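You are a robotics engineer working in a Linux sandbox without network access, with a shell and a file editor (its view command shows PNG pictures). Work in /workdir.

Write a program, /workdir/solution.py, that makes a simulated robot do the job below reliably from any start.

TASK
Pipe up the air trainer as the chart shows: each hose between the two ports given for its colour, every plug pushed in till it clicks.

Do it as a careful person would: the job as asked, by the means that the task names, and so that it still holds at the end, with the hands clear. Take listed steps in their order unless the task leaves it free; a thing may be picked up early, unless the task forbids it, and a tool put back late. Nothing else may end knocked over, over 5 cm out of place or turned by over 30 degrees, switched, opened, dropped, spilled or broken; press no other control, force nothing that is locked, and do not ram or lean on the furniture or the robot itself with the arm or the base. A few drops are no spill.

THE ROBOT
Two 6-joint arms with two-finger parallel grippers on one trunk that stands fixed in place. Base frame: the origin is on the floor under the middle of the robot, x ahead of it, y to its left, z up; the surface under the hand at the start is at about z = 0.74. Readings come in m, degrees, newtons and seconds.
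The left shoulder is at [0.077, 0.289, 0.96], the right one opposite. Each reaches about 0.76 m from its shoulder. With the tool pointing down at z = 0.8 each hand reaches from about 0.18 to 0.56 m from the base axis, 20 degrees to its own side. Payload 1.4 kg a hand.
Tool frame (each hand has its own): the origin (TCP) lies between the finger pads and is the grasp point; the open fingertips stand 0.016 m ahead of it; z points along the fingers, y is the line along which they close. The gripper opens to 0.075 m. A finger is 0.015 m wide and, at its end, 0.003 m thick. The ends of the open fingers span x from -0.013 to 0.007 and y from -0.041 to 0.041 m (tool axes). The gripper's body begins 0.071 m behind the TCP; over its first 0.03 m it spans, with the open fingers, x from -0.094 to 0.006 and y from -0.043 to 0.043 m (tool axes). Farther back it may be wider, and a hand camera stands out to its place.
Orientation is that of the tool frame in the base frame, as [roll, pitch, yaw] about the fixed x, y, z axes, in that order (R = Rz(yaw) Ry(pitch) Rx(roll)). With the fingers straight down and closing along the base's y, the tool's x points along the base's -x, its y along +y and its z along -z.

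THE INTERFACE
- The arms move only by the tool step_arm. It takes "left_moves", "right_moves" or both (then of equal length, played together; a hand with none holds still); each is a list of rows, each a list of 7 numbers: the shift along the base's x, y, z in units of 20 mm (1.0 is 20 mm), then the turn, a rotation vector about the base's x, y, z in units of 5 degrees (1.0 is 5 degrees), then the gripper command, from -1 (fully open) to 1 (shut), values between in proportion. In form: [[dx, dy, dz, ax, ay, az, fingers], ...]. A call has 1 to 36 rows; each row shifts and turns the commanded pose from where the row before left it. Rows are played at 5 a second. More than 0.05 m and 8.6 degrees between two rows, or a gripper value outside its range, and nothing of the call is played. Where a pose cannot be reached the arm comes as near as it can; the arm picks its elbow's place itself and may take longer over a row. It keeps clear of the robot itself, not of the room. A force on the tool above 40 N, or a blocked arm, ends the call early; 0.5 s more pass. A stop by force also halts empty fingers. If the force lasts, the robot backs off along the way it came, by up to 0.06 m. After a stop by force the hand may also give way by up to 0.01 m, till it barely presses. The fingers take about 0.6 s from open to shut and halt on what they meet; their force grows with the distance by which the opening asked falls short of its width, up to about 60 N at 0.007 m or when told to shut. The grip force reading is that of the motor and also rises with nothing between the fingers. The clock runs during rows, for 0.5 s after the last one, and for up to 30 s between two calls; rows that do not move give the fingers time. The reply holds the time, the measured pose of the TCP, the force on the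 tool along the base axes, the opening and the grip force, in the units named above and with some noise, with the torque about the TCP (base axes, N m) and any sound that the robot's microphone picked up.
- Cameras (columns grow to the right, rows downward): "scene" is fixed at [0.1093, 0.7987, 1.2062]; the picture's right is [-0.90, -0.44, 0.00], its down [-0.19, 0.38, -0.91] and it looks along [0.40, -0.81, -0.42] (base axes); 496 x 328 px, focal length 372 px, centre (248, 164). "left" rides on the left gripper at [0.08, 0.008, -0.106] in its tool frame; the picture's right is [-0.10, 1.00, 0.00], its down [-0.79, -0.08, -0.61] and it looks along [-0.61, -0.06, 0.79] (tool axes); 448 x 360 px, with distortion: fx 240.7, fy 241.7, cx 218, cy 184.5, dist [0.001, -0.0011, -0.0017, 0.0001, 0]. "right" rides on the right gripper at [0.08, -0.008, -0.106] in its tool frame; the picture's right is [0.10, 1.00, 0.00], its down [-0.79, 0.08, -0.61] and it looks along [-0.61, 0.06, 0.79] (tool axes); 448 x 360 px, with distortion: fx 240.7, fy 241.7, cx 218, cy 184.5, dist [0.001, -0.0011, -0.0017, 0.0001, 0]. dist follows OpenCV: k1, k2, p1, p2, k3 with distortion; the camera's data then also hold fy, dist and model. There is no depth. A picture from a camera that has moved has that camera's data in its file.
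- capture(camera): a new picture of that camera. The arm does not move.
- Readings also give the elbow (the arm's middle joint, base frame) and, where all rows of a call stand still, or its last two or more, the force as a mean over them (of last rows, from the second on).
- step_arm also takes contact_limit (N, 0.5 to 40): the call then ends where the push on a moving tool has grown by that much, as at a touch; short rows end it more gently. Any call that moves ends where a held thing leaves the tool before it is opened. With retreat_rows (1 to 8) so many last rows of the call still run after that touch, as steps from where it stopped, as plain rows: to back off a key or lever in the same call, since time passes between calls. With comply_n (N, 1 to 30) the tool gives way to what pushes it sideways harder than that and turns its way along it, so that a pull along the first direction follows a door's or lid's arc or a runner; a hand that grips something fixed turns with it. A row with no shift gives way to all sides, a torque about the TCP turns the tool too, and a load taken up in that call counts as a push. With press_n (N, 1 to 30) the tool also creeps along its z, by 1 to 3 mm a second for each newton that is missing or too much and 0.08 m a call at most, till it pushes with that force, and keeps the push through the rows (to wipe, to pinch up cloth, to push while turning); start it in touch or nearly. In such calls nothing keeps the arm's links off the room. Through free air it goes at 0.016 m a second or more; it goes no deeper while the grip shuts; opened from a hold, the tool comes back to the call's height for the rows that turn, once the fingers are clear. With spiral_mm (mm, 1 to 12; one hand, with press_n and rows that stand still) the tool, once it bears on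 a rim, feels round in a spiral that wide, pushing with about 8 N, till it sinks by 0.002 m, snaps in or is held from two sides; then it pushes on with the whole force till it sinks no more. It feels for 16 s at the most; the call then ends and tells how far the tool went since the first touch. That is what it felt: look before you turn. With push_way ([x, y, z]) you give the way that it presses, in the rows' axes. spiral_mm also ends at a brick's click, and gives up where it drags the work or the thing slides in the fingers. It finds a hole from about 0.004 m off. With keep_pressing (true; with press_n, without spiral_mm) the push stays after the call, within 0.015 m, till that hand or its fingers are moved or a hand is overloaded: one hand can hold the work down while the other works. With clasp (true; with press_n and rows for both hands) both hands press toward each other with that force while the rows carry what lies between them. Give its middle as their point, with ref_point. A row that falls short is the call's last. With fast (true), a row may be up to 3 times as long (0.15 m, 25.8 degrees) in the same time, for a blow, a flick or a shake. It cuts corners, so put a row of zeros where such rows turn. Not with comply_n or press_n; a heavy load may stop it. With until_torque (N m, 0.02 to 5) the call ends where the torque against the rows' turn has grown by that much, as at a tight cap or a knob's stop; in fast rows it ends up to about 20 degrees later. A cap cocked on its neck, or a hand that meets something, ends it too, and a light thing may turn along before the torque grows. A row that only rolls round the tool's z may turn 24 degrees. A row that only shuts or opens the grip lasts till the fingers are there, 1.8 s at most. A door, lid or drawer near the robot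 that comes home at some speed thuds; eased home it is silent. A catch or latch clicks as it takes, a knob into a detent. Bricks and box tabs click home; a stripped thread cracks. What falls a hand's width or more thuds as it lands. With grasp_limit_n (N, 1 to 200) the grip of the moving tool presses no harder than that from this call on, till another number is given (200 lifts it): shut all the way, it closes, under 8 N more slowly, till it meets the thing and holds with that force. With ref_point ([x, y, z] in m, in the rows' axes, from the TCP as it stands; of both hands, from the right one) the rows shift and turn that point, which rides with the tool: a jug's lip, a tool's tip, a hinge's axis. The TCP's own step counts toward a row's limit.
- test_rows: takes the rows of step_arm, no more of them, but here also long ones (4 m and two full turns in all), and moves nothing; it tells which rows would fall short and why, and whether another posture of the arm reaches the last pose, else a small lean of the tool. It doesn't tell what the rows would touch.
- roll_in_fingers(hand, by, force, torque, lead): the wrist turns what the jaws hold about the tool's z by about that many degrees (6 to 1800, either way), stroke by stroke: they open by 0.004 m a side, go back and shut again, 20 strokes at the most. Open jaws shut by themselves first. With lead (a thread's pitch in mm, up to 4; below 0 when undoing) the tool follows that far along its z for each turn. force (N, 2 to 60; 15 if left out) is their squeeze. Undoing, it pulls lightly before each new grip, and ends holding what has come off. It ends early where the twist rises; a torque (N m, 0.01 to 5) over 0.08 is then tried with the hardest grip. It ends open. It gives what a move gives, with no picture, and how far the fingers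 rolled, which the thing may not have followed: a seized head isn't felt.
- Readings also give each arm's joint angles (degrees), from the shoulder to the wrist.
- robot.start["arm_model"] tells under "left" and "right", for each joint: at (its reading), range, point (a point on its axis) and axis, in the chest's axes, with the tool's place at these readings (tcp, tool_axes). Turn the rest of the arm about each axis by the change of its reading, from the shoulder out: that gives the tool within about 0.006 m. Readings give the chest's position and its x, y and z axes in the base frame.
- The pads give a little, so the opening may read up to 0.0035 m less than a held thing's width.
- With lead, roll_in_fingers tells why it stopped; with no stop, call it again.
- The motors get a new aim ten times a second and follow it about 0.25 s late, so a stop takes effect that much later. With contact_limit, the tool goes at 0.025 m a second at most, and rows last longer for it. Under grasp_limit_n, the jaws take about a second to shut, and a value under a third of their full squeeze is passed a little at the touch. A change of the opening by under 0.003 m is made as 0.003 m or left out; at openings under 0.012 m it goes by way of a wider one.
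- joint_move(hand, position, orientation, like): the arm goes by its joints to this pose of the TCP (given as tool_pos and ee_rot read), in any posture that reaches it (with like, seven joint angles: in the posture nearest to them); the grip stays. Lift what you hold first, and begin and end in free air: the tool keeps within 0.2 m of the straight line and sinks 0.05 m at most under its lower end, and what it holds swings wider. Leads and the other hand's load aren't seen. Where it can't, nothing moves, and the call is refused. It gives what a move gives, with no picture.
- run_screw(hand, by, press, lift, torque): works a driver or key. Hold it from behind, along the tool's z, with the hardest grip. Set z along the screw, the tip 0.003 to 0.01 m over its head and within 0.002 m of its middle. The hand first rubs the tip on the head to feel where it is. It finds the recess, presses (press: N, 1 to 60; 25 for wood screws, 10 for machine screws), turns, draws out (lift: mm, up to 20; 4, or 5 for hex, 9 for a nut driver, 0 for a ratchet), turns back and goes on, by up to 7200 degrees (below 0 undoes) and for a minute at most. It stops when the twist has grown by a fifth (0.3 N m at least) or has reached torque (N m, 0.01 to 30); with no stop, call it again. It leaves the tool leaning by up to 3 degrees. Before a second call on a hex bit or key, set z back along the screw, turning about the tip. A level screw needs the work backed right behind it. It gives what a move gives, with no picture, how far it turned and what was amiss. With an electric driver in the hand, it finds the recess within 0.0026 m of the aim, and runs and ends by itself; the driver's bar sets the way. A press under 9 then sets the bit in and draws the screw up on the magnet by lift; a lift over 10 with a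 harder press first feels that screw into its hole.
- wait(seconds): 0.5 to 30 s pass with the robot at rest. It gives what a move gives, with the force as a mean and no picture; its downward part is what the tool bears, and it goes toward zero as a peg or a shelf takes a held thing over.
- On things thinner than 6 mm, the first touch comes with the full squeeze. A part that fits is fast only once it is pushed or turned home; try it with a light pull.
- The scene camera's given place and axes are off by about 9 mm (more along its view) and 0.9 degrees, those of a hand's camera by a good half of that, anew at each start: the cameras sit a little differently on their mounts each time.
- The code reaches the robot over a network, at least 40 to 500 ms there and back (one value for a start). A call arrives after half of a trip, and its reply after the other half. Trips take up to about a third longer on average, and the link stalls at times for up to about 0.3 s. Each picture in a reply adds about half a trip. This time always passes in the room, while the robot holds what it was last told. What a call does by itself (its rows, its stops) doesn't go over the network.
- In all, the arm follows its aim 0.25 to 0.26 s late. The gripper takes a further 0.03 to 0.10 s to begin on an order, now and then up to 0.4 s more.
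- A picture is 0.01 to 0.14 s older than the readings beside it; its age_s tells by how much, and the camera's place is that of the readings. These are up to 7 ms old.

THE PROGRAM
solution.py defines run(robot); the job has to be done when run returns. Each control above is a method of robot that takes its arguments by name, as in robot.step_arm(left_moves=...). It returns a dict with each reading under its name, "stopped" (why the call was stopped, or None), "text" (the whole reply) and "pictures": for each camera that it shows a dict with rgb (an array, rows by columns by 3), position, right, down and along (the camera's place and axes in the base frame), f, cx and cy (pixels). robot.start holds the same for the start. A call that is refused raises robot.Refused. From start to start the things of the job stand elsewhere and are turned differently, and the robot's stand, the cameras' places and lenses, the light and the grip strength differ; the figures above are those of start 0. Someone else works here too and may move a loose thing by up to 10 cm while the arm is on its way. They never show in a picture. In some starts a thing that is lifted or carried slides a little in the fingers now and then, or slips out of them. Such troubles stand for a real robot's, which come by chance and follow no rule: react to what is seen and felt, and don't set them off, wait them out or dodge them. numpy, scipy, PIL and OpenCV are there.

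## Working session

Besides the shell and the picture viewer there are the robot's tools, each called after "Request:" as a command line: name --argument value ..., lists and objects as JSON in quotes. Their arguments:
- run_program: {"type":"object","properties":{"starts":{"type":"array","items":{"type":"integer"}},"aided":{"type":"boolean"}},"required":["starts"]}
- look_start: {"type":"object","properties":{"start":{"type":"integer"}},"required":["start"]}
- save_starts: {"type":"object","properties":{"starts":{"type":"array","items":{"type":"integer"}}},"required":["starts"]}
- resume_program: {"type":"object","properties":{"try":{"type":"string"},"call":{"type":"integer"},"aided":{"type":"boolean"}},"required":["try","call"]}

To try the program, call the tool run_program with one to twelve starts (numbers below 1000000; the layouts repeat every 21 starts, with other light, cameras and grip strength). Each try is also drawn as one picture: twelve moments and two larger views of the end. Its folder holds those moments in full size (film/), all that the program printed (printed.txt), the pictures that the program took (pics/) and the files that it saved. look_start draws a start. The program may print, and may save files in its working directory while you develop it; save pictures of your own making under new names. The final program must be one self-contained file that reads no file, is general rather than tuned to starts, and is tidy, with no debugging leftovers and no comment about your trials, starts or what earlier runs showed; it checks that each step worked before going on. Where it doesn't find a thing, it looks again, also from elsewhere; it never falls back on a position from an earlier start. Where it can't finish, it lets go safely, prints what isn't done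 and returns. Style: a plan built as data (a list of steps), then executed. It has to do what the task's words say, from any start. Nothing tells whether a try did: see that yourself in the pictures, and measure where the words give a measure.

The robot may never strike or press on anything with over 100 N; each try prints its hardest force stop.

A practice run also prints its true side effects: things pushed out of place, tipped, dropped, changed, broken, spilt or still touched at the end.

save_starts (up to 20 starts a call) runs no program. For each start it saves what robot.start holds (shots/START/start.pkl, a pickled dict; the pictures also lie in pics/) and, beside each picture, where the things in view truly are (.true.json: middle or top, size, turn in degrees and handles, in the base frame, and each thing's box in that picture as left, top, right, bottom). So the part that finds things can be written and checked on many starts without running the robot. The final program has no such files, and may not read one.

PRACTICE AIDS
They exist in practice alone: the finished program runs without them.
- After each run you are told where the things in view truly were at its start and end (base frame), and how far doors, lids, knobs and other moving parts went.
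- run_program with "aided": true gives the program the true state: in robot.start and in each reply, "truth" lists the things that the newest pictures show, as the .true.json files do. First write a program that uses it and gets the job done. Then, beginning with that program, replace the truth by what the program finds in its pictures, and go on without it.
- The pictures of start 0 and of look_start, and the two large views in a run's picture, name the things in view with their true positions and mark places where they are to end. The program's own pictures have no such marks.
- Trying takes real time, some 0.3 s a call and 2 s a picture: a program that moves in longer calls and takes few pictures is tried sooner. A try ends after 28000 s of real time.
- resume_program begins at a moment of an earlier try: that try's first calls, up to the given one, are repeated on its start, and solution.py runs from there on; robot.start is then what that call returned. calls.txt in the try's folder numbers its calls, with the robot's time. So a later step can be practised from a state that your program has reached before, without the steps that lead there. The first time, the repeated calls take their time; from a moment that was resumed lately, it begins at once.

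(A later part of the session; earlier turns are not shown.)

```bash
cd /workdir && cat src/c_view.py; grep -n "def hose_length" -A5 old/src_v3/g_job.py; grep -n "def holding_pose" -A14 old/src_v3/g_job.py; cat dev/debug.py dev/faults.py
```

```text
# ---------------------------------------------------------------- pictures

class View:
    """A white-balanced picture from a hand's camera, with its lens."""

    def __init__(self, picture, gap):
        rgb = picture["rgb"].astype(np.float32)
        upper = rgb[:len(rgb) // 2].reshape(-1, 3)
        grey = upper[(upper.mean(1) > 60) & (upper.max(1) < 245) & (np.ptp(upper, axis=1) < 0.45 * upper.mean(1))]
        self.rgb = rgb * np.float32(145 / np.median(grey, axis=0) if len(grey) > 500 else 1)
        self.size = np.array(rgb.shape[1::-1])
        self.focal = np.array([picture["f"], picture.get("fy", picture["f"])])
        self.centre = np.array([picture["cx"], picture["cy"]])
        self.dist = picture.get("dist", [0] * 5)
        axes = np.array([picture["right"], picture["down"], picture["along"]]).T
        self.stated = Pose(picture["position"], Rotation.from_matrix(axes).as_matrix())
        self.gap = gap

    def _bend(self, xy):
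        k1, k2, p1, p2, k3 = self.dist
        x, y = xy[..., 0], xy[..., 1]
        r = x * x + y * y
        radial = r * (k1 + r * (k2 + r * k3))
        return np.stack([x * radial + 2 * p1 * x * y + p2 * (r + 2 * x * x),
                         y * radial + 2 * p2 * x * y + p1 * (r + 2 * y * y)], -1)

    def pixels(self, points):
        """Where points given in the camera's frame show."""
        xy = points[..., :2] / np.maximum(points[..., 2:], 0.005)
        return (xy + self._bend(np.clip(xy, -1.5, 1.5))) * self.focal + self.centre

    def rays(self, uv):
        xy = (np.asarray(uv, float) - self.centre) / self.focal
        return np.concatenate([xy - self._bend(xy), np.ones_like(xy[..., :1])], -1)

    def shows(self, uv, margin=3):
        """Whether these pixels lie in the picture and not behind the hand's own fingers."""
        x, y = np.moveaxis((uv - self.centre) / self.focal, -1, 0)
        aside = np.abs(x) - self.gap * 3.4
        hidden = (y > -0.15) & (aside < 0.08 + 0.75 * (y + 0.15)) & ((aside > -0.06) | (y > 0.4))
        return np.all((uv > margin) & (uv < self.size - 1 - margin), -1) & ~hidden


def sample(image, uv):
    """The image's values at a two-dimensional array of pixel positions."""
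    uv = np.float32(uv)
    return cv2.remap(image, uv[..., 0], uv[..., 1], cv2.INTER_LINEAR)


def box(x0, x1, y0, y1):
    return np.array([[x0, y0], [x1, y0], [x1, y1], [x0, y1]], float)


def disc(x, y, radius, sides=16):
    return heading(np.arange(sides) * 360 / sides)[:, :2] * radius + [x, y]


class Shape:
    """A thing made of upright prisms, whose pose in a camera's frame is found from its outlines.

    A part is (outline, bottom, top in mm, its value in the feature image, whether its edges are looked for).
    """

    def __init__(self, parts, background):
        self.planes, self.bounds, edges = [], [], []
        for index, (outline, z0, z1, _, wanted) in enumerate(parts):
            low, high = (np.c_[outline, np.full(len(outline), z)] / 1000 for z in (z0, z1))
            sides = unit(np.cross(np.roll(low, -1, 0) - low, UP))
            self.planes.append(np.r_[np.c_[sides, dot(sides, low)], [[0, 0, 1, z1 / 1000], [0, 0, -1, -z0 / 1000]]])
            self.bounds.append([low.min(0), high.max(0)])
            for i in range(len(outline) if wanted else 0):
                for a, b, face in ((low[i - 1], low[i], -UP), (high[i - 1], high[i], UP), (low[i], high[i], sides[i])):
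                    n = round(norm(b - a) / (0.0015 if len(outline) > 4 else 0.004))
                    edges += [np.r_[a + (b - a) * (k + 0.5) / n, unit(b - a), sides[i - 1], face, index]
                              for k in range(n)]
        edges = np.array(edges)
        self.points, self.along, self.face1, self.face2 = np.split(edges[:, :12], 4, 1)
        self.part = edges[:, 12].astype(int)
        self.values = np.array([part[3] for part in parts] + [background], float)

    def first_hit(self, origin, rays):
        """Index of the part that each ray meets first, -1 for none."""
        best, hit = np.full(len(rays), np.inf), np.full(len(rays), -1)
        for index, planes in enumerate(self.planes):
            slope = rays @ planes[:, :3].T + 1e-12
            t = (planes[:, 3] - planes[:, :3] @ origin) / slope
            enter, leave = np.where(slope < 0, t, 0).max(1), np.where(slope > 0, t, np.inf).min(1)
            nearer = (enter < leave) & (enter < best)
            best[nearer], hit[nearer] = enter[nearer], index
        return hit

    def outline(self, view, pose):
        """Visible outline points, their pixels, their outward normals there and the step in value across them."""
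        eye, local = pose.inv().p, pose(self.points)
        uv = view.pixels(local)
        rim = dot(self.face1, self.points - eye) * dot(self.face2, self.points - eye) < 0
        keep = np.flatnonzero(rim & (local[:, 2] > 0.03) & view.shows(uv))
        points, uv = self.points[keep], uv[keep]
        normal = unit(view.pixels(pose(points + 1e-4 * self.along[keep])) - uv)[:, ::-1] * [1, -1]
        outward = view.pixels(pose(points + 1e-4 * (self.face1 + self.face2)[keep])) - uv
        normal *= np.sign(dot(normal, outward))[:, None]
        inner, outer = (self.first_hit(eye, view.rays(uv + normal * d) @ pose.R) for d in (-0.7, 1.5))
        step = self.values[outer] - self.values[inner]
        good = (inner == self.part[keep]) & (norm(step) > 50)
        return points[good], uv[good], normal[good], unit(step[good])

    def search(self, view, image, pose, reach):
        """The few poses, turned about the camera by up to reach pixels, that best lay the outlines on edges."""
        _, uv, normal, step = (a[::2] for a in self.outline(view, pose))
        if len(uv) < 20:
            return []
        smooth = cv2.GaussianBlur(image, (0, 0), 2.0)
        slopes = np.dstack([cv2.Sobel(smooth, cv2.CV_32F, *d) / 8 for d in ((1, 0), (0, 1))])
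        slopes /= 6 + norm(slopes)[..., None]
        wanted = np.c_[step * normal[:, :1], step * normal[:, 1:]]
        turns = np.arange(-reach, reach + 1, 3) / view.focal[0]
        grid = np.array([[a, b, c] for a in turns for b in turns for c in np.radians([-5, -2.5, 0, 2.5, 5])])
        score = dot(sample(slopes, view.pixels(view.rays(uv) @ rotv(-grid))), wanted).sum(1)
        found = []
        for _ in range(3):
            best = grid[score.argmax()]
            found.append(Pose(np.zeros(3), rotv(best)) * pose)
            score[norm((grid - best)[:, :2]) < 0.04] = -np.inf
        return found

    def edges(self, view, image, pose, reach):
        """For each outline point: pixels to the image's nearest edge, its weight, and the pixels per nudge."""
        points, uv, normal, step = self.outline(view, pose)
        if not len(points):
            return np.zeros((0, 8))
        t = np.arange(-reach - 1.5, reach + 1.6, 0.5)
        profile = dot(np.atleast_3d(sample(image, uv[:, None] + normal[:, None] * t[:, None])), step[:, None])
        slope, t = profile[:, 4:] - profile[:, :-4], t[2:-2]
        peaks = (slope[:, 1:-1] >= slope[:, :-2]) & (slope[:, 1:-1] > slope[:, 2:])
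        worth = peaks * np.tanh(slope[:, 1:-1] / 45) * np.exp(-0.5 * (t[1:-1] / reach) ** 2)
        k = worth.argmax(1) + 1
        a, b, c = (slope[np.arange(len(k)), k + d] for d in (-1, 0, 1))
        offset = t[k] + 0.25 * np.clip((c - a) / np.maximum(2 * b - a - c, 1e-6), -1, 1)
        J = [dot(view.pixels(pose.nudged(e * 1e-5)(points)) - uv, normal) / 1e-5 for e in np.eye(6)]
        return np.array([offset, np.where(worth.max(1) > 0.2, np.tanh(b / 45), 0), *J]).T

    def refine(self, sights, pose, spread, reaches):
        """Pulls the outlines onto the edges of each (view, image, camera).

        spread tells how far each of the pose's six freedoms may be off.
        """
        prior, stiffness = pose, np.diag(1 / np.square(spread))
        for reach in reaches:
            edges = np.vstack([self.edges(view, image, camera.inv() * pose, reach) for view, image, camera in sights])
            if len(edges) < 12:
                return Fit(pose, 0.0, 0, np.diag(np.square(spread)))
            offset, weight, J, move = edges[:, 0], edges[:, 1], edges[:, 2:], np.zeros(6)
            for _ in range(5):
                w = weight / (1 + ((offset - J @ move) / (0.3 * reach)) ** 2) ** 2
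                information = J.T * w @ J + stiffness
                move = np.linalg.solve(information, J.T * w @ offset - stiffness @ prior.offset_to(pose))
            pose = pose.nudged(move)
        fits = (np.abs(offset - J @ move) < reach / 2) & (weight > 0.3)
        return Fit(pose, fits.mean(), int(fits.sum()), np.linalg.inv(information))


Fit = namedtuple("Fit", "pose share count covariance")

17:def hose_length(colour):
18-    """Between its plugs: the ports' distance and the two bends."""
19-    return norm(np.subtract(*(PORTS[port] for port in CHART[colour]))) + 0.17
20-
21-
22-def ready(hand):
247:    def holding_pose(self, hand, colour):
248-        """The pose from which the hose's other plug hangs at the spot."""
249-        az = -INWARD * hand.outward
250-        R = tool(az, 70)
251-        drop = hose_length(colour) - 0.01 - 0.05 * (R @ hand.held.R)[2, 2]
252-        return Pose(self.hang_spot() + UP * drop - heading(az) * 0.04, R)
253-
254-    def abreast(self):
255-        """Both hands side by side, each with its plug."""
256-        spots = [self.hang_spot() + [0, 0.07 * hand.outward, 0.12] for hand in self.hands]
257-        return {hand: [Pose(spot, tool(-52 * hand.outward, 60))] for hand, spot in zip(self.hands, spots)}
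258-
259-    def hand_over(self, colour):
260-        """Gives each hand a plug, held ready for plugging in: each in turn takes the one that hangs from the other."""
261-        for _ in range(3):


# ---- development wrapper
import pickle, time, traceback, functools, sys
class Spy:
    def __init__(s, robot):
        s.r, s.start, s.Refused = robot, robot.start, robot.Refused
        s.log = [('start', {}, robot.start)]; s.t = robot.start.get('t'); s.truth = robot.start.get('truth') or []; s.t0 = time.time(); s.last=robot.start
    def __getattr__(s, name):
        def call(**kw):
            try: r = getattr(s.r, name)(**kw)
            except s.Refused as e:
                say('   REFUSED', str(e)[:200]); raise
            s.log.append((name, kw, r))
            if 't' in r: s.t = r['t']; s.last=r
            if r.get('truth'): s.truth = r['truth']
            h = [l for l in r['text'].split('\n') if 'heard' in l or 'out of reach' in l]
            if h or (r.get('stopped') and 'contact_limit' not in kw): say('   !', sys._getframe(2).f_code.co_name, [x[:150] for x in h], (r.get('stopped') or '')[:150])
            if len(s.log) > MAXCALLS: raise KeyboardInterrupt
            return r
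        return call
MAXCALLS = 1200
FAILS = []; MAXFAILS = 6
SPY = None
OUT = []; VIEWS = []
def say(*a):
    OUT.append('%d %.0fs ' % (len(SPY.log) - 1, SPY.t) + ' '.join(str(x) for x in a))
def fmt(x):
    if isinstance(x, Hand): return x.side
    if isinstance(x, Grasp): return 'G(%.2f %s %s lean %d turn %d)' % (x.merit, x.hand.side, fmt(x.plug), x.lean, x.turn)
    if isinstance(x, Pose): return 'P(%.0f %.0f %.0f az%.0f el%.0f)' % (*(x.p * 1e3), azimuth(x.R[:, 2]), np.degrees(np.arccos(abs(x.R[2,2])-1e-12)))
    if isinstance(x, dict): return '{' + ' '.join(fmt(k) + ':' + fmt(v) for k, v in x.items()) + '}'
    if isinstance(x, np.ndarray) and x.ndim == 1: return str((x * 1e3).round(1).tolist())
    if isinstance(x, np.ndarray): return 'R'
    if isinstance(x, View): return ''
    if isinstance(x, float): return '%.4g' % x
    if isinstance(x, (list, tuple)): return '[' + ' '.join(fmt(v) for v in x) + ']'
    return str(x)
COL = ['red']
def plugs():
    return ' '.join('<%s t%s>' % (' '.join('%.0f' % (c * 1e3) for c in t['centre']), t.get('tilt')) for t in SPY.truth if t['name'] == COL[0] + ' hose plug')
def holds(job):
    out=[]
    for h in job.hands:
        if h.held:
            p=job.rig.true(h)*h.held
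            out.append('%s(%s t%.0f a%.0f g%.1f)'%(h.side[0].upper(),' '.join('%.0f'%c for c in p([0,0,.025])*1e3),np.degrees(np.arccos(np.clip(p.R[2,2],-1,1))),angle_of(h.held),h.gap*1e3))
    return ' '.join(out)
TOP = {step[0] for stage in PLAN for step in stage} | {'find_trainer'}
def trace(cls, name, before=False):
    f = getattr(cls, name, None)
    if f is None: return
    @functools.wraps(f)
    def g(self, *a, **k):
        if name in TOP and a and a[0] in CHART: COL[0] = a[0]
        n0 = len(SPY.log); mark = len(OUT)
        if before: say('>', name, *[fmt(x) for x in a])
        try: r = f(self, *a, **k)
        except Trouble as e:
            say('X', name, e, holds(self), plugs())
            if name in TOP and sys._getframe(1).f_code.co_name == 'carry_out':
                FAILS.append('%s: %s' % (name, e))
                if len(FAILS) >= MAXFAILS: raise KeyboardInterrupt
            raise
        if before and len(SPY.log) == n0: del OUT[mark:]; return r
        say('<', name, '' if before else fmt([x for x in a if isinstance(x,(Hand,str))]), '=', fmt(r), holds(self), plugs())
        return r
    setattr(cls, name, g)
for n in TOP | set('take_hanging let_hang pick_up unplug'.split()): trace(Job, n, True)
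for n in 'feel_in push sink tip_offset approach standby straddle pull_out close_on side_grasp at_rest line_up'.split(): trace(Job, n)
_hose_at = hose_at
def hose_at(views, colour, guess):
    r = _hose_at(views, colour, guess); say('  hose', fmt(guess), fmt(r - guess)); return r
_sight = Rig.sight
def sight(self, hand, view, fit):
    c = view.camera; _sight(self, hand, view, fit); d = c.offset_to(view.camera); e = view.camera.offset_to(self.board() * fit.pose.inv())
    say('  sight', hand.side, '%.2f %d' % (fit.share, fit.count), 'ok' if view.trainer else 'REJECTED', fmt(d[:3]), np.degrees(d[3:]).round(1), 'left', fmt(e[:3]), np.degrees(e[3:]).round(1))
Rig.sight = sight
_capture = Rig.capture
def capture(self, hand):
    v = _capture(self, hand); VIEWS.append((len(SPY.log) - 1, hand.side, v, SPY.log[-1][2], hand.held, self.mount(hand), self.board(), sys._getframe(1).f_code.co_name + '<' + sys._getframe(2).f_code.co_name, COL[0])); return v
Rig.capture = capture
_play = Rig.play
def play(self, aims, **o):
    r = _play(self, aims, **o)
    caller = sys._getframe(1).f_code.co_name
    hand = next(iter(aims))
    if caller in ('push', 'touch_down'): say('    ', caller, fmt(self.true(hand).p), 'F', SPY.last[hand.side + '_contact_force'], plugs())
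    return r
Rig.play = play
_run = run
def run(robot):
    global SPY
    SPY = Spy(robot)
    try:
        _run(SPY)
    except KeyboardInterrupt:
        say('limit')
    except Exception:
        say(traceback.format_exc()); print(OUT[-1][-600:])
    finally:
        say('real %.0f' % (time.time() - SPY.t0))
        open('trace.txt', 'w').write('\n'.join(OUT) + '\n')
        pr = lambda p: p and (p.p, p.R)
        pickle.dump([dict(i=i, side=s, pic=r['pictures'][s], gap=v.gap, cam=pr(v.camera), truth=r.get('truth'), held=pr(h), mount=pr(m), board=pr(b), trainer=pr(v.trainer), who=w, colour=c) for i, s, v, r, h, m, b, w, c in VIEWS], open('views.pkl', 'wb'))
        pickle.dump([(n, kw, {k: v for k, v in r.items() if k != 'pictures'}) if i else (n, kw, r) for i, (n, kw, r) in enumerate(SPY.log)], open('log.pkl', 'wb'))
        print(OUT[-1])


# ---- development only: the fingers let go on purpose, to try the recovery
FAULT = {}
def fault(job, kind, colour):
    if not FAULT:
        h = int(sum(abs(x) for x in SPY.start['left_joint angles']) * 10 + 0.5)
        FAULT.update(kind=KINDS[h % len(KINDS)], colour=list(CHART)[h // len(KINDS) % 4]); say('FAULT plan', FAULT)
    if (kind, colour) == (FAULT['kind'], FAULT['colour']):
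        FAULT['kind'] = 'done'
        for hand in job.hands:
            if hand.held: say('FAULT', kind, hand.side); job.rig.grip(hand, 0.03); job.rig.grip(hand, 0)
KINDS = ['second', 'whole']
_press_home = Job.press_home
def press_home(self, colour, port):
    try: _press_home(self, colour, port)
    except Trouble as e: raise
    fault(self, 'second', colour)
Job.press_home = press_home
_take_hanging = Job.take_hanging
def take_hanging(self, hand, colour):
    fault(self, 'whole', colour); _take_hanging(self, hand, colour)
Job.take_hanging = take_hanging
```

```bash
cd /workdir && mkdir -p old/src_v4 && cp src/* old/src_v4/ && cat dev/ed.py dev/feel.py dev/t_plan.py dev/sum.py && python3 dev/feel.py 020 | cut -c1-220 | head -60
```

```text
class Ed:
    def __init__(s,f): s.f=f; s.s=open(f).read()
    def rep(s,a,b,cnt=1):
        assert s.s.count(a)>=1,a
        assert cnt==0 or s.s.count(a)==1,('many',a)
        s.s=s.s.replace(a,b)
    def between(s,a,b,new):
        i=s.s.index(a); j=s.s.index(b,i) if b else len(s.s)
        s.s=s.s[:i]+new+s.s[j:]
    def save(s): open(s.f,'w').write(s.s)
import sys,glob,re,numpy as np
P={"supply A": (45, 170), "supply B": (-45, 170), "button IN": (-55, 85), "button OUT": (-55, -5),"cylinder IN": (-55, -85), "main valve PILOT": (50, 20), "main valve IN": (50, -35),"main valve OUT": (50, -90)}
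for f in sorted(sum((glob.glob('/workdir/runs/%s*/trace.txt'%a) for a in sys.argv[1:]),[])):
    print(f.split('/')[-2]); seq=[]
    for l in open(f):
        m=re.search(r'< approach \[(\w+) (.*?)\] = (\S+)',l)
        if m: side,port,az=m.group(1),m.group(2),np.radians(float(m.group(3))); fw=np.array([np.cos(az),np.sin(az)]); sw=np.array([-fw[1],fw[0]])
        if '< line_up' in l: seq=[]
        m=re.search(r'< tip_offset .*? = (\[.*?\])',l)
        if m:
            t=np.array(eval(m.group(1))); T=np.array([[float(x) for x in g] for g in re.findall(r'<(\S+) (\S+) (\S+) t',l)])
            ports=np.array([[530+P[port][0],y+P[port][1]] for y in (-50,0,50,100)])
            b=np.array([float(x) for x in re.search(side[0].upper()+r'\((\S+) (\S+) (\S+)',l).groups()])
            tr=T[np.linalg.norm(T-b,axis=1).argmin()][:2] if len(T) else b[:2]; d=tr-ports; d=d[np.linalg.norm(d,axis=1).argmin()]
            seq.append('%4.1f,%4.1f%s(%2.0f,%2.0f)'%(t[:2]@fw,t[:2]@sw,'v' if t[2]<-1.2 else '^' if t[2]>1.5 else ' ',d@fw,d@sw))
        if '< feel_in' in l: print('  %4s %s %-6s %s'%(l.split()[0],side[0],port[-6:],'T' if 'True' in l else 'F'),' '.join(seq))
exec(open('/workdir/dev/lib.py').read()); load_src(globals())
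import types
s=pickle.load(open('shots/0/start.pkl','rb'))
job=Job(types.SimpleNamespace(start=s)); rig=job.rig
for y0 in (-0.05,0.1):
    job.rig.estimate[1]=y0; job.plugged={}
    print('y0',y0)
    for colour,ports in CHART.items():
        for k,port in enumerate(ports):
            h=job.hand_for(colour,port); o=job.other(h); txt='%-17s'%port
            for a in (54,62,66):
                h.held=o.held=in_fingers(a,.008,.036)
                az=job.approach(h,port); pose=upright(h.held,job.port(port)-UP*.01,az)
                sh,saz=job.steep_grasp(h,port,az); txt+=' |a%d az %d free %.0f steep a%.0f az%.0f'%(a,az,1e3*job.clearance(pose,.03),angle_of(sh),saz)
                if k==0:
                    sb=job.standby(o,pose+UP*.018,colour); txt+=' apart %.0f clear %.0f'%(1e3*hands_apart(sb,pose),1e3*job.clearance(sb+UP*-.03,.02))
            print('  ',txt)
            job.plugged[port]=True
    print([(lambda g:(round(angle_of(g[0])),int(g[1])))(job.steep_grasp(job.hand_for(c,p),p,-40*job.hand_for(c,p).outward)) for c in CHART for p in CHART[c]])
for colour in ('green','blue'):
  for h in job.hands:
    o=job.other(h)
    for a in (22,54,80,110):
        h.held=in_fingers(a,.008,.032); hp=job.holding_pose(h,colour); spot=job.hang_spot(); q,room=rig.joints(h,hp)
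        R=tool(-20*o.outward,57); R2=tool(-80*o.outward,57)
        sp=np.r_[h.arm.base[:2]+[.4,0],spot[2]]; hi=job.holding_pose(h,colour,sp,0)
        print(colour,h.side,a,hp.p.round(3),np.degrees(q).round(),round(room),(hp.R@h.held.R[:,2]).round(2),'apart',[round(1e3*hands_apart(Pose(spot-R@[.018,0,0],R),hp)) for R in (R,R2)],'lift',np.degrees(rig.joints(h,hi)[0]).round(),round(rig.joints(h,hi)[1]))
import sys,glob,re
for f in sorted(glob.glob('/workdir/runs/%s*/trace.txt'%sys.argv[1]),key=lambda f:int(re.findall(r'start(\d+)',f)[0])):
    print('==',f.split('/')[-2]); row=''; pushes=0
    for l in open(f):
        w=l.split(); 
        if len(w)<4: print(l.rstrip()[:200]); continue
        if w[2]=='>' and w[3] in('pick_up','unplug'): row+='\n %s %s %s:'%(w[0],w[3],w[4])
        elif w[2]=='<' and w[3]=='side_grasp':
            g=re.search(r'\[(\w)\w+\] = \[P\(.*? el(\d+)\)',l).groups(); side=g[0].upper(); row+=' %s t%s'%(side,g[1])
        elif w[2]=='<' and w[3]=='take_hanging': row+=re.search(side+r'\(.*? (a\d+)',l).group(1)
        elif w[2]=='>' and w[3] in ('plug_in','press_home'): row+=' |%s %s'%(w[0],w[3][:2]); pushes=0
        elif w[2]=='<' and w[3]=='tip_offset': row+='.'; tip=re.search(r'= (\[.*?\])',l).group(1)
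        elif w[2]=='<' and w[3]=='feel_in': row+=('T' if 'True' in l else 'F')+tip.replace(' ','')
        elif w[2]=='<' and w[3]=='push': row+='p'
        elif w[2]=='<' and w[3]=='sink': row+=('T' if 'True' in l else 'F')+tip.split(',')[-1].strip(' ]')
        elif w[2]=='!': row+='*' if 'snap' in l else ' !%s:%s '%(w[0],(re.search(r'at \d+ N',l) or re.search(r"heard: [a-z, ]+",l) or re.search(r'! .{60}',l) or re.search('!.*',l)).group(0))
        elif w[2]=='X': 
            if w[3] in 'fetch hand_over plug_in press_home find_trainer calibrate inspect put_down clear_hands'.split(): row+='\n   X %s '%w[0]+re.split(r' [LR]\(| <',l[l.index('X')+2:])[0].strip()+'\n   '
        elif w[2] in('FAULT','REFUSED','limit','real','Traceback') : row+=' [%s]'%l.strip()[:150]
    print(row)
020_start4
    98 l  PILOT T -4.4, 0.4^(-6,-0) -1.6, 4.5 (-3, 4)  1.1, 2.7 (-1, 2)  2.1, 0.3v(-1,-1)  2.4, 0.3v( 1,-1)
   191 l  PILOT T -4.7, 0.0^( 0, 0) -4.8, 0.2v( 0, 0)
   390 r lve IN F -4.7,-2.0^(-3,-1) -2.4,-4.7 (-1,-4) -1.1,-4.8 ( 1,-4)  1.4,-2.7 ( 3,-2)  3.3,-1.2 ( 4,-0)  6.9, 0.2 ( 8, 2)  6.0, 9.5v( 8, 9)
   408 r lve IN F -11.1,-0.3^(-9, 0) -13.5,-0.0v(-11,-1)
   427 r lve IN T  1.3,-1.8^( 4,-1) -1.1, 0.0v( 1,-0)
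   462 l pply A T -5.2, 0.0^(-4,-0) -1.0, 0.4v( 1,-1) -0.8, 0.4v( 1,-1)
   572 r ve OUT T -5.7,-0.1^(-4, 0) -4.4,-3.9 (-3,-3) -2.9,-4.0 (-1,-3) -2.5,-0.5v(-0, 1)
   610 l der IN T -5.4, 2.0^(-6, 1) -0.6, 0.1 (-2,-1)  1.3, 0.5v( 0, 0)  1.7, 0.4v( 0, 0)
020_start5
    81 l  PILOT T -4.0, 0.6^(-4, 1) -0.4, 2.7 (-1, 2)  0.5, 0.4v( 1,-1)  0.7, 0.5v( 1,-1)
   225 r lve IN T -5.5, 0.2^(-5, 1) -4.1,-0.4 (-4, 0) -2.0,-1.9 (-2,-1)  0.2,-0.2v( 1, 1)  0.3,-0.2v( 1, 1)
   392 r lve IN T -4.8, 0.0^( 4,-0) -2.8, 0.1v( 6,-0) -1.7, 0.0v( 7, 0)  0.6, 0.2v( 8, 0)  1.9, 0.2v(10, 0)
   517 r ve OUT T -3.8,-1.5^(-2,-1) -3.6,-3.6 (-1,-3) -0.5,-0.7v( 2, 1) -0.2,-0.7v( 2, 1)
   559 l der IN T -4.9, 0.2^(-4, 0) -1.5,-2.8 (-1,-3) -0.6, 0.0v( 0, 0)
   666 r ton IN T -6.0, 0.2^(-4, 0) -3.0, 1.5 (-2, 1) -2.1,-0.2v( 0, 0)
   703 l pply B T -5.5, 1.3^(-3, 1) -3.3, 2.3 (-2, 2) -0.4, 0.3v( 1,-0) -0.4, 0.3v( 1,-0)
020_start6
   136 l  PILOT T -4.4, 0.7 (-5, 0) -1.5, 2.3 (-3, 1)  0.6, 0.0 (-1,-1)  1.2, 0.3v( 1,-1)
   168 r on OUT T -4.8,-2.2^(-6,-1) -0.5, 0.6 (-2, 1)  1.3,-0.3v( 0, 0)
   299 r lve IN T -5.3,-0.7^(-6,-0) -1.2,-3.4 (-3,-3)  0.5,-4.0 (-1,-3)  1.4,-0.3v(-0, 1)
   333 l pply A T -4.8,-0.1^(-3,-1)  0.2, 0.3v( 1,-0)  0.2, 0.4v( 1,-0)
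   442 r ve OUT T -5.3,-1.4 (-6,-0) -2.6,-3.1 (-5,-2) -1.9,-2.0 (-3,-1)  0.3,-1.1v(-0, 1)
   478 l der IN T -5.8, 0.3 (-5, 0) -0.7, 4.2 (-0, 4) -0.4, 0.2v( 0, 0)
   587 r ton IN T -5.3,-0.5 (-4,-0) -3.3, 1.7 (-2, 2) -1.7, 0.5 (-1, 1)  0.3,-0.3v( 1, 0)  0.4,-0.1v( 1, 0)
   634 l pply B T -5.2,-0.3^(-4,-0) -3.2, 2.3 (-3, 2) -1.5, 2.1 (-1, 1)  1.1, 0.3 ( 2,-1)  1.3, 0.3v( 2,-1)  1.4, 0.4v( 3,-0)
020_start7
    94 l  PILOT T -4.6, 0.3^( 0, 0) -4.5, 0.1v( 0, 0)
   155 r on OUT T -4.4,-1.0^(-9,-0) -7.8, 1.4v(-12, 2)
   181 r on OUT F -7.7, 0.7^(-12, 1) -11.2,-1.7v(-15,-1)
   198 r on OUT T  0.5,-0.3^(-4, 0)  3.7,-0.1 (-1, 1)  5.1,-0.6v( 0, 0)
   314 r lve IN F -4.0,-3.8^(-4,-3) -1.2,-4.3 (-1,-4)  0.4,-4.9 ( 0,-4)  1.6,-2.0 ( 2,-1)  1.7,-1.9 ( 2,-1)  1.9,-1.8 ( 2,-1)  1.9,-1.8 ( 2,-1)  2.3,-1.7 ( 3,-1)
   339 r lve IN F -6.8, 0.1^(-7, 0) -5.5,-2.5 (-6,-2) -4.1,-3.1 (-4,-3) -2.1,-4.1 (-3,-3)  0.3,-4.1 (-1,-3)  2.0,-2.7 ( 2,-1)  2.3,-2.2 ( 2, 0)  2.6,-2.1 ( 3,-1)
   360 r lve IN F  1.3,-0.1 ( 1, 1)  1.9,-4.8 ( 2,-5)  4.1,-4.1 ( 4,-3)  6.6,-2.2 ( 6,-1) 10.2,-0.3 (10, 1)  6.8,10.2v( 7,10)
   385 r lve IN T -4.2,-2.8^(-4,-3) -4.5,-2.7 (-5,-2) -2.2,-4.3 (-2,-4) -0.3,-2.9 (-1,-2)  1.4,-0.4v( 1, 1)
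   415 l pply A T -4.7,-0.0^(-1,-1) -3.9, 0.3v( 0, 0)
```

```bash
cd /workdir && python3 dev/feel.py 019 | cut -c1-220 | head -50; ls; ls runs 2>/dev/null | tail -8
```

```text
019_start0
    82 l  PILOT T -5.7, 0.1^(-6,-0) -2.9, 3.0 (-4, 3) -0.2, 2.3 (-1, 1)  1.7, 0.4v( 1,-1)  1.8, 0.4v( 1,-1)
   113 r on OUT T -4.7, 1.4^(-2, 2) -2.9,-0.4 (-1, 1) -2.3,-0.6v( 0, 0)
   235 r lve IN T -4.6,-1.6^(-3,-1) -2.6,-0.2 (-1,-0) -1.3,-0.3v( 0, 0) -1.2,-0.3v( 0, 0)
   257 l pply A T -3.3,-0.4^(-2,-1) -1.8, 0.4v(-1, 0)
   331 r ve OUT T -4.4,-1.5^(-5,-1)  0.4,-2.3 ( 0,-1)  1.5,-0.4v( 1, 0)  1.5,-0.5v( 1, 0)
   359 l der IN T -3.8, 0.6^(-3, 1) -0.9, 0.4v( 0, 0)
   435 r ton IN T -4.1,-0.7^(-4,-0) -0.7,-0.2 ( 0, 0)  0.2,-0.7v( 1, 0)
   461 l pply B T -3.3,-1.3^(-3,-1) -1.5, 0.4v(-1, 0)
019_start1
    94 l  PILOT T -4.0,-0.0^( 1,-1) -3.9, 0.4v( 1, 1) -3.8, 0.3v( 1, 1)
   120 r on OUT T -3.5,-0.0^(-1,-0) -1.5,-0.1v( 0, 0)
   254 r lve IN T -5.3,-0.8^(-5,-1) -2.8, 1.1 (-3, 2) -0.3,-0.2v(-1,-1) -0.3,-0.1v( 0, 0)
   281 l pply A T -3.7,-0.2^(-1,-1) -2.8, 0.4v( 0, 0)
   376 r ve OUT T -3.6,-1.4^(-3,-2) -1.3,-0.0v( 0, 0)
   400 l der IN T -4.2, 0.2^(-4, 0) -1.4, 0.7v(-1, 1) -0.8, 0.5v( 0, 0)
   498 r ton IN T -4.8,-1.8^(-7,-2) -0.3, 1.4 (-3, 2)  2.1, 1.6 (-0, 1)  3.1,-0.1v( 1,-1)
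   530 l pply B T -3.5,-0.6 (-2,-1) -0.8, 0.4 ( 1,-0) -0.8, 0.4v( 1,-0)
019_start2
    78 l  PILOT T -3.1, 0.6^(-2, 0) -0.2, 0.0v( 0, 0)  0.1, 0.0v( 1,-1)
   108 l  PILOT F -11.1,-8.2v(-8,-7) -11.9,-8.6v(-9,-8)
   118 l  PILOT T -1.0,-0.3^( 0, 0) -1.1, 0.0v( 0, 0)
   144 r on OUT T -3.8,-0.8^(-3,-0) -0.9,-0.6v(-1,-1) -0.6,-0.5v( 0, 0)
   245 r lve IN F -4.1,-0.5^(-4, 0) -2.3,-3.2 (-2,-2) -0.2,-3.7 ( 1,-3)  1.4,-2.2 ( 2,-1)  4.2,-1.1 ( 5,-1)  6.6,-1.0 ( 7, 0)  5.1, 9.8v( 6,10)
   260 r lve IN T -6.3, 0.5^(-5, 1) -3.7,-3.8 (-3,-3) -2.7,-5.3 (-2,-5) -1.1,-0.4v(-1, 1)
   290 l pply A F -3.0, 0.3^(-3, 0) -0.3, 4.6 ( 0, 4)  1.6, 3.4 ( 2, 3)  4.3, 1.0 ( 5, 0)  6.5, 1.8 ( 7, 2)  4.7,-9.4v( 6,-10)
   305 l pply A T -5.5, 0.1^(-5,-0) -4.7, 4.2 (-5, 4) -2.6, 4.6 (-2, 4) -0.7, 0.2v( 1,-1)
   384 r ve OUT T -4.9,-0.7^(-1,-0) -4.4,-0.5v( 0, 0)
   419 l der IN T -4.3, 0.4 (-6, 0) -4.0,-2.8 (-5,-3) -1.9,-1.6 (-3,-1)  0.8, 0.3v(-0, 1)  1.0, 0.2v( 0, 0)
   494 r ton IN T -3.3,-2.2^(-3,-1)  0.0,-0.4v( 0, 0)  0.2,-0.2v( 0, 0)
   515 l pply B T -4.0, 0.2^(-3, 0) -2.3, 0.2v( 0, 0)
   563 l pply B F -5.1, 0.3^(-5,-0) -7.7,-0.7 (-7,-1) -7.6,-0.8 (-7,-1) -7.5,-0.7 (-7,-1) -7.4,-0.7 (-7,-1) -7.2,-0.7 (-6,-0) -7.0,-0.7 (-6,-0) -6.8,-0.6 (-6,-1)
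   587 l pply B F -5.1,-0.5^(-6,-1) -7.4,-1.4 (-8,-1) -7.4,-1.4 (-8,-1) -7.2,-1.4 (-7,-1) -7.1,-1.3 (-7,-1) -7.0,-1.3 (-7,-1) -6.9,-1.2 (-6,-0) -6.6,-1.2 (-6,-0)
   609 l pply B F -0.7,-0.2^(-1,-1) -2.4,-0.9 (-3,-1) -2.3,-0.9 (-2,-1) -2.1,-0.9 (-2,-1) -2.1,-0.8 (-2,-1) -1.8,-0.8 (-2,-1) -1.7,-0.8 (-1,-1) -1.3,-0.7 (-1,-1)
   634 l pply B F -5.6,-0.5^(-6,-1) -6.8,-0.6 (-7,-1) -6.7,-0.6 (-7,-1) -6.6,-0.6 (-7,-1) -6.4,-0.6 (-6,-0) -6.4,-0.5 (-6,-0) -6.1,-0.5 (-6,-0) -6.0,-0.5 (-6,-1)
   646 l pply B F -5.5,-0.1^(-6,-0) -8.9,-0.8v(-9,-1)
   668 l pply B F -0.9,-0.3^(-2,-1) -1.9,-0.7 (-2,-1) -1.8,-0.7 (-2,-1) -1.7,-0.6 (-2,-1) -1.5,-0.6 (-2,-1) -1.4,-0.7 (-2,-1) -1.3,-0.5 (-1,-1) -0.9,-0.5 (-1,-1)
   693 l pply B F -4.1, 0.1^(-5,-0) -5.6,-0.5 (-6,-0) -5.4,-0.5 (-6,-1) -5.4,-0.5 (-6,-1) -5.2,-0.5 (-6,-1) -5.1,-0.4 (-5,-0) -4.9,-0.3 (-5,-0) -4.7,-0.3 (-5,-0)
   705 l pply B F -6.6,-0.6^(-7,-1) -9.2,-1.2v(-9,-1)
   729 l pply B F  0.1, 1.0^(-1, 1)  0.2, 0.7 (-1, 1)  0.3, 0.8 (-1, 1)  0.3, 0.8 ( 0, 0)  0.4, 0.7 ( 0, 0)  0.6, 0.7 ( 0, 0)  0.7, 0.7 ( 0, 0)  0.8, 0.7 ( 0, 0)
019_start3
    90 l  PILOT T -3.8, 0.9 (-3, 2) -4.2,-1.1 (-3,-1) -1.3, 0.3 ( 0, 0) -0.6, 0.0v( 0, 0)
   122 r on OUT T -3.9,-1.3^(-2,-1) -2.0,-0.5v( 0, 0)
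   222 r lve IN T -6.0,-2.4^(-6,-2) -2.3, 0.0v(-1,-0) -1.6,-0.2v(-1, 1)
   251 l pply A T -4.6, 0.3^( 3,-0) -1.9,-0.4v( 6,-1)  1.1, 0.7v( 9,-0) -0.1,-6.5v( 8,-6)
build.sh
dev
old
pics
runs
shots
solution.py
src
start0
tmp
tools_montage.py
v.sh
019_start0
019_start1
019_start2
019_start3
020_start4
020_start5
020_start6
020_start7
```

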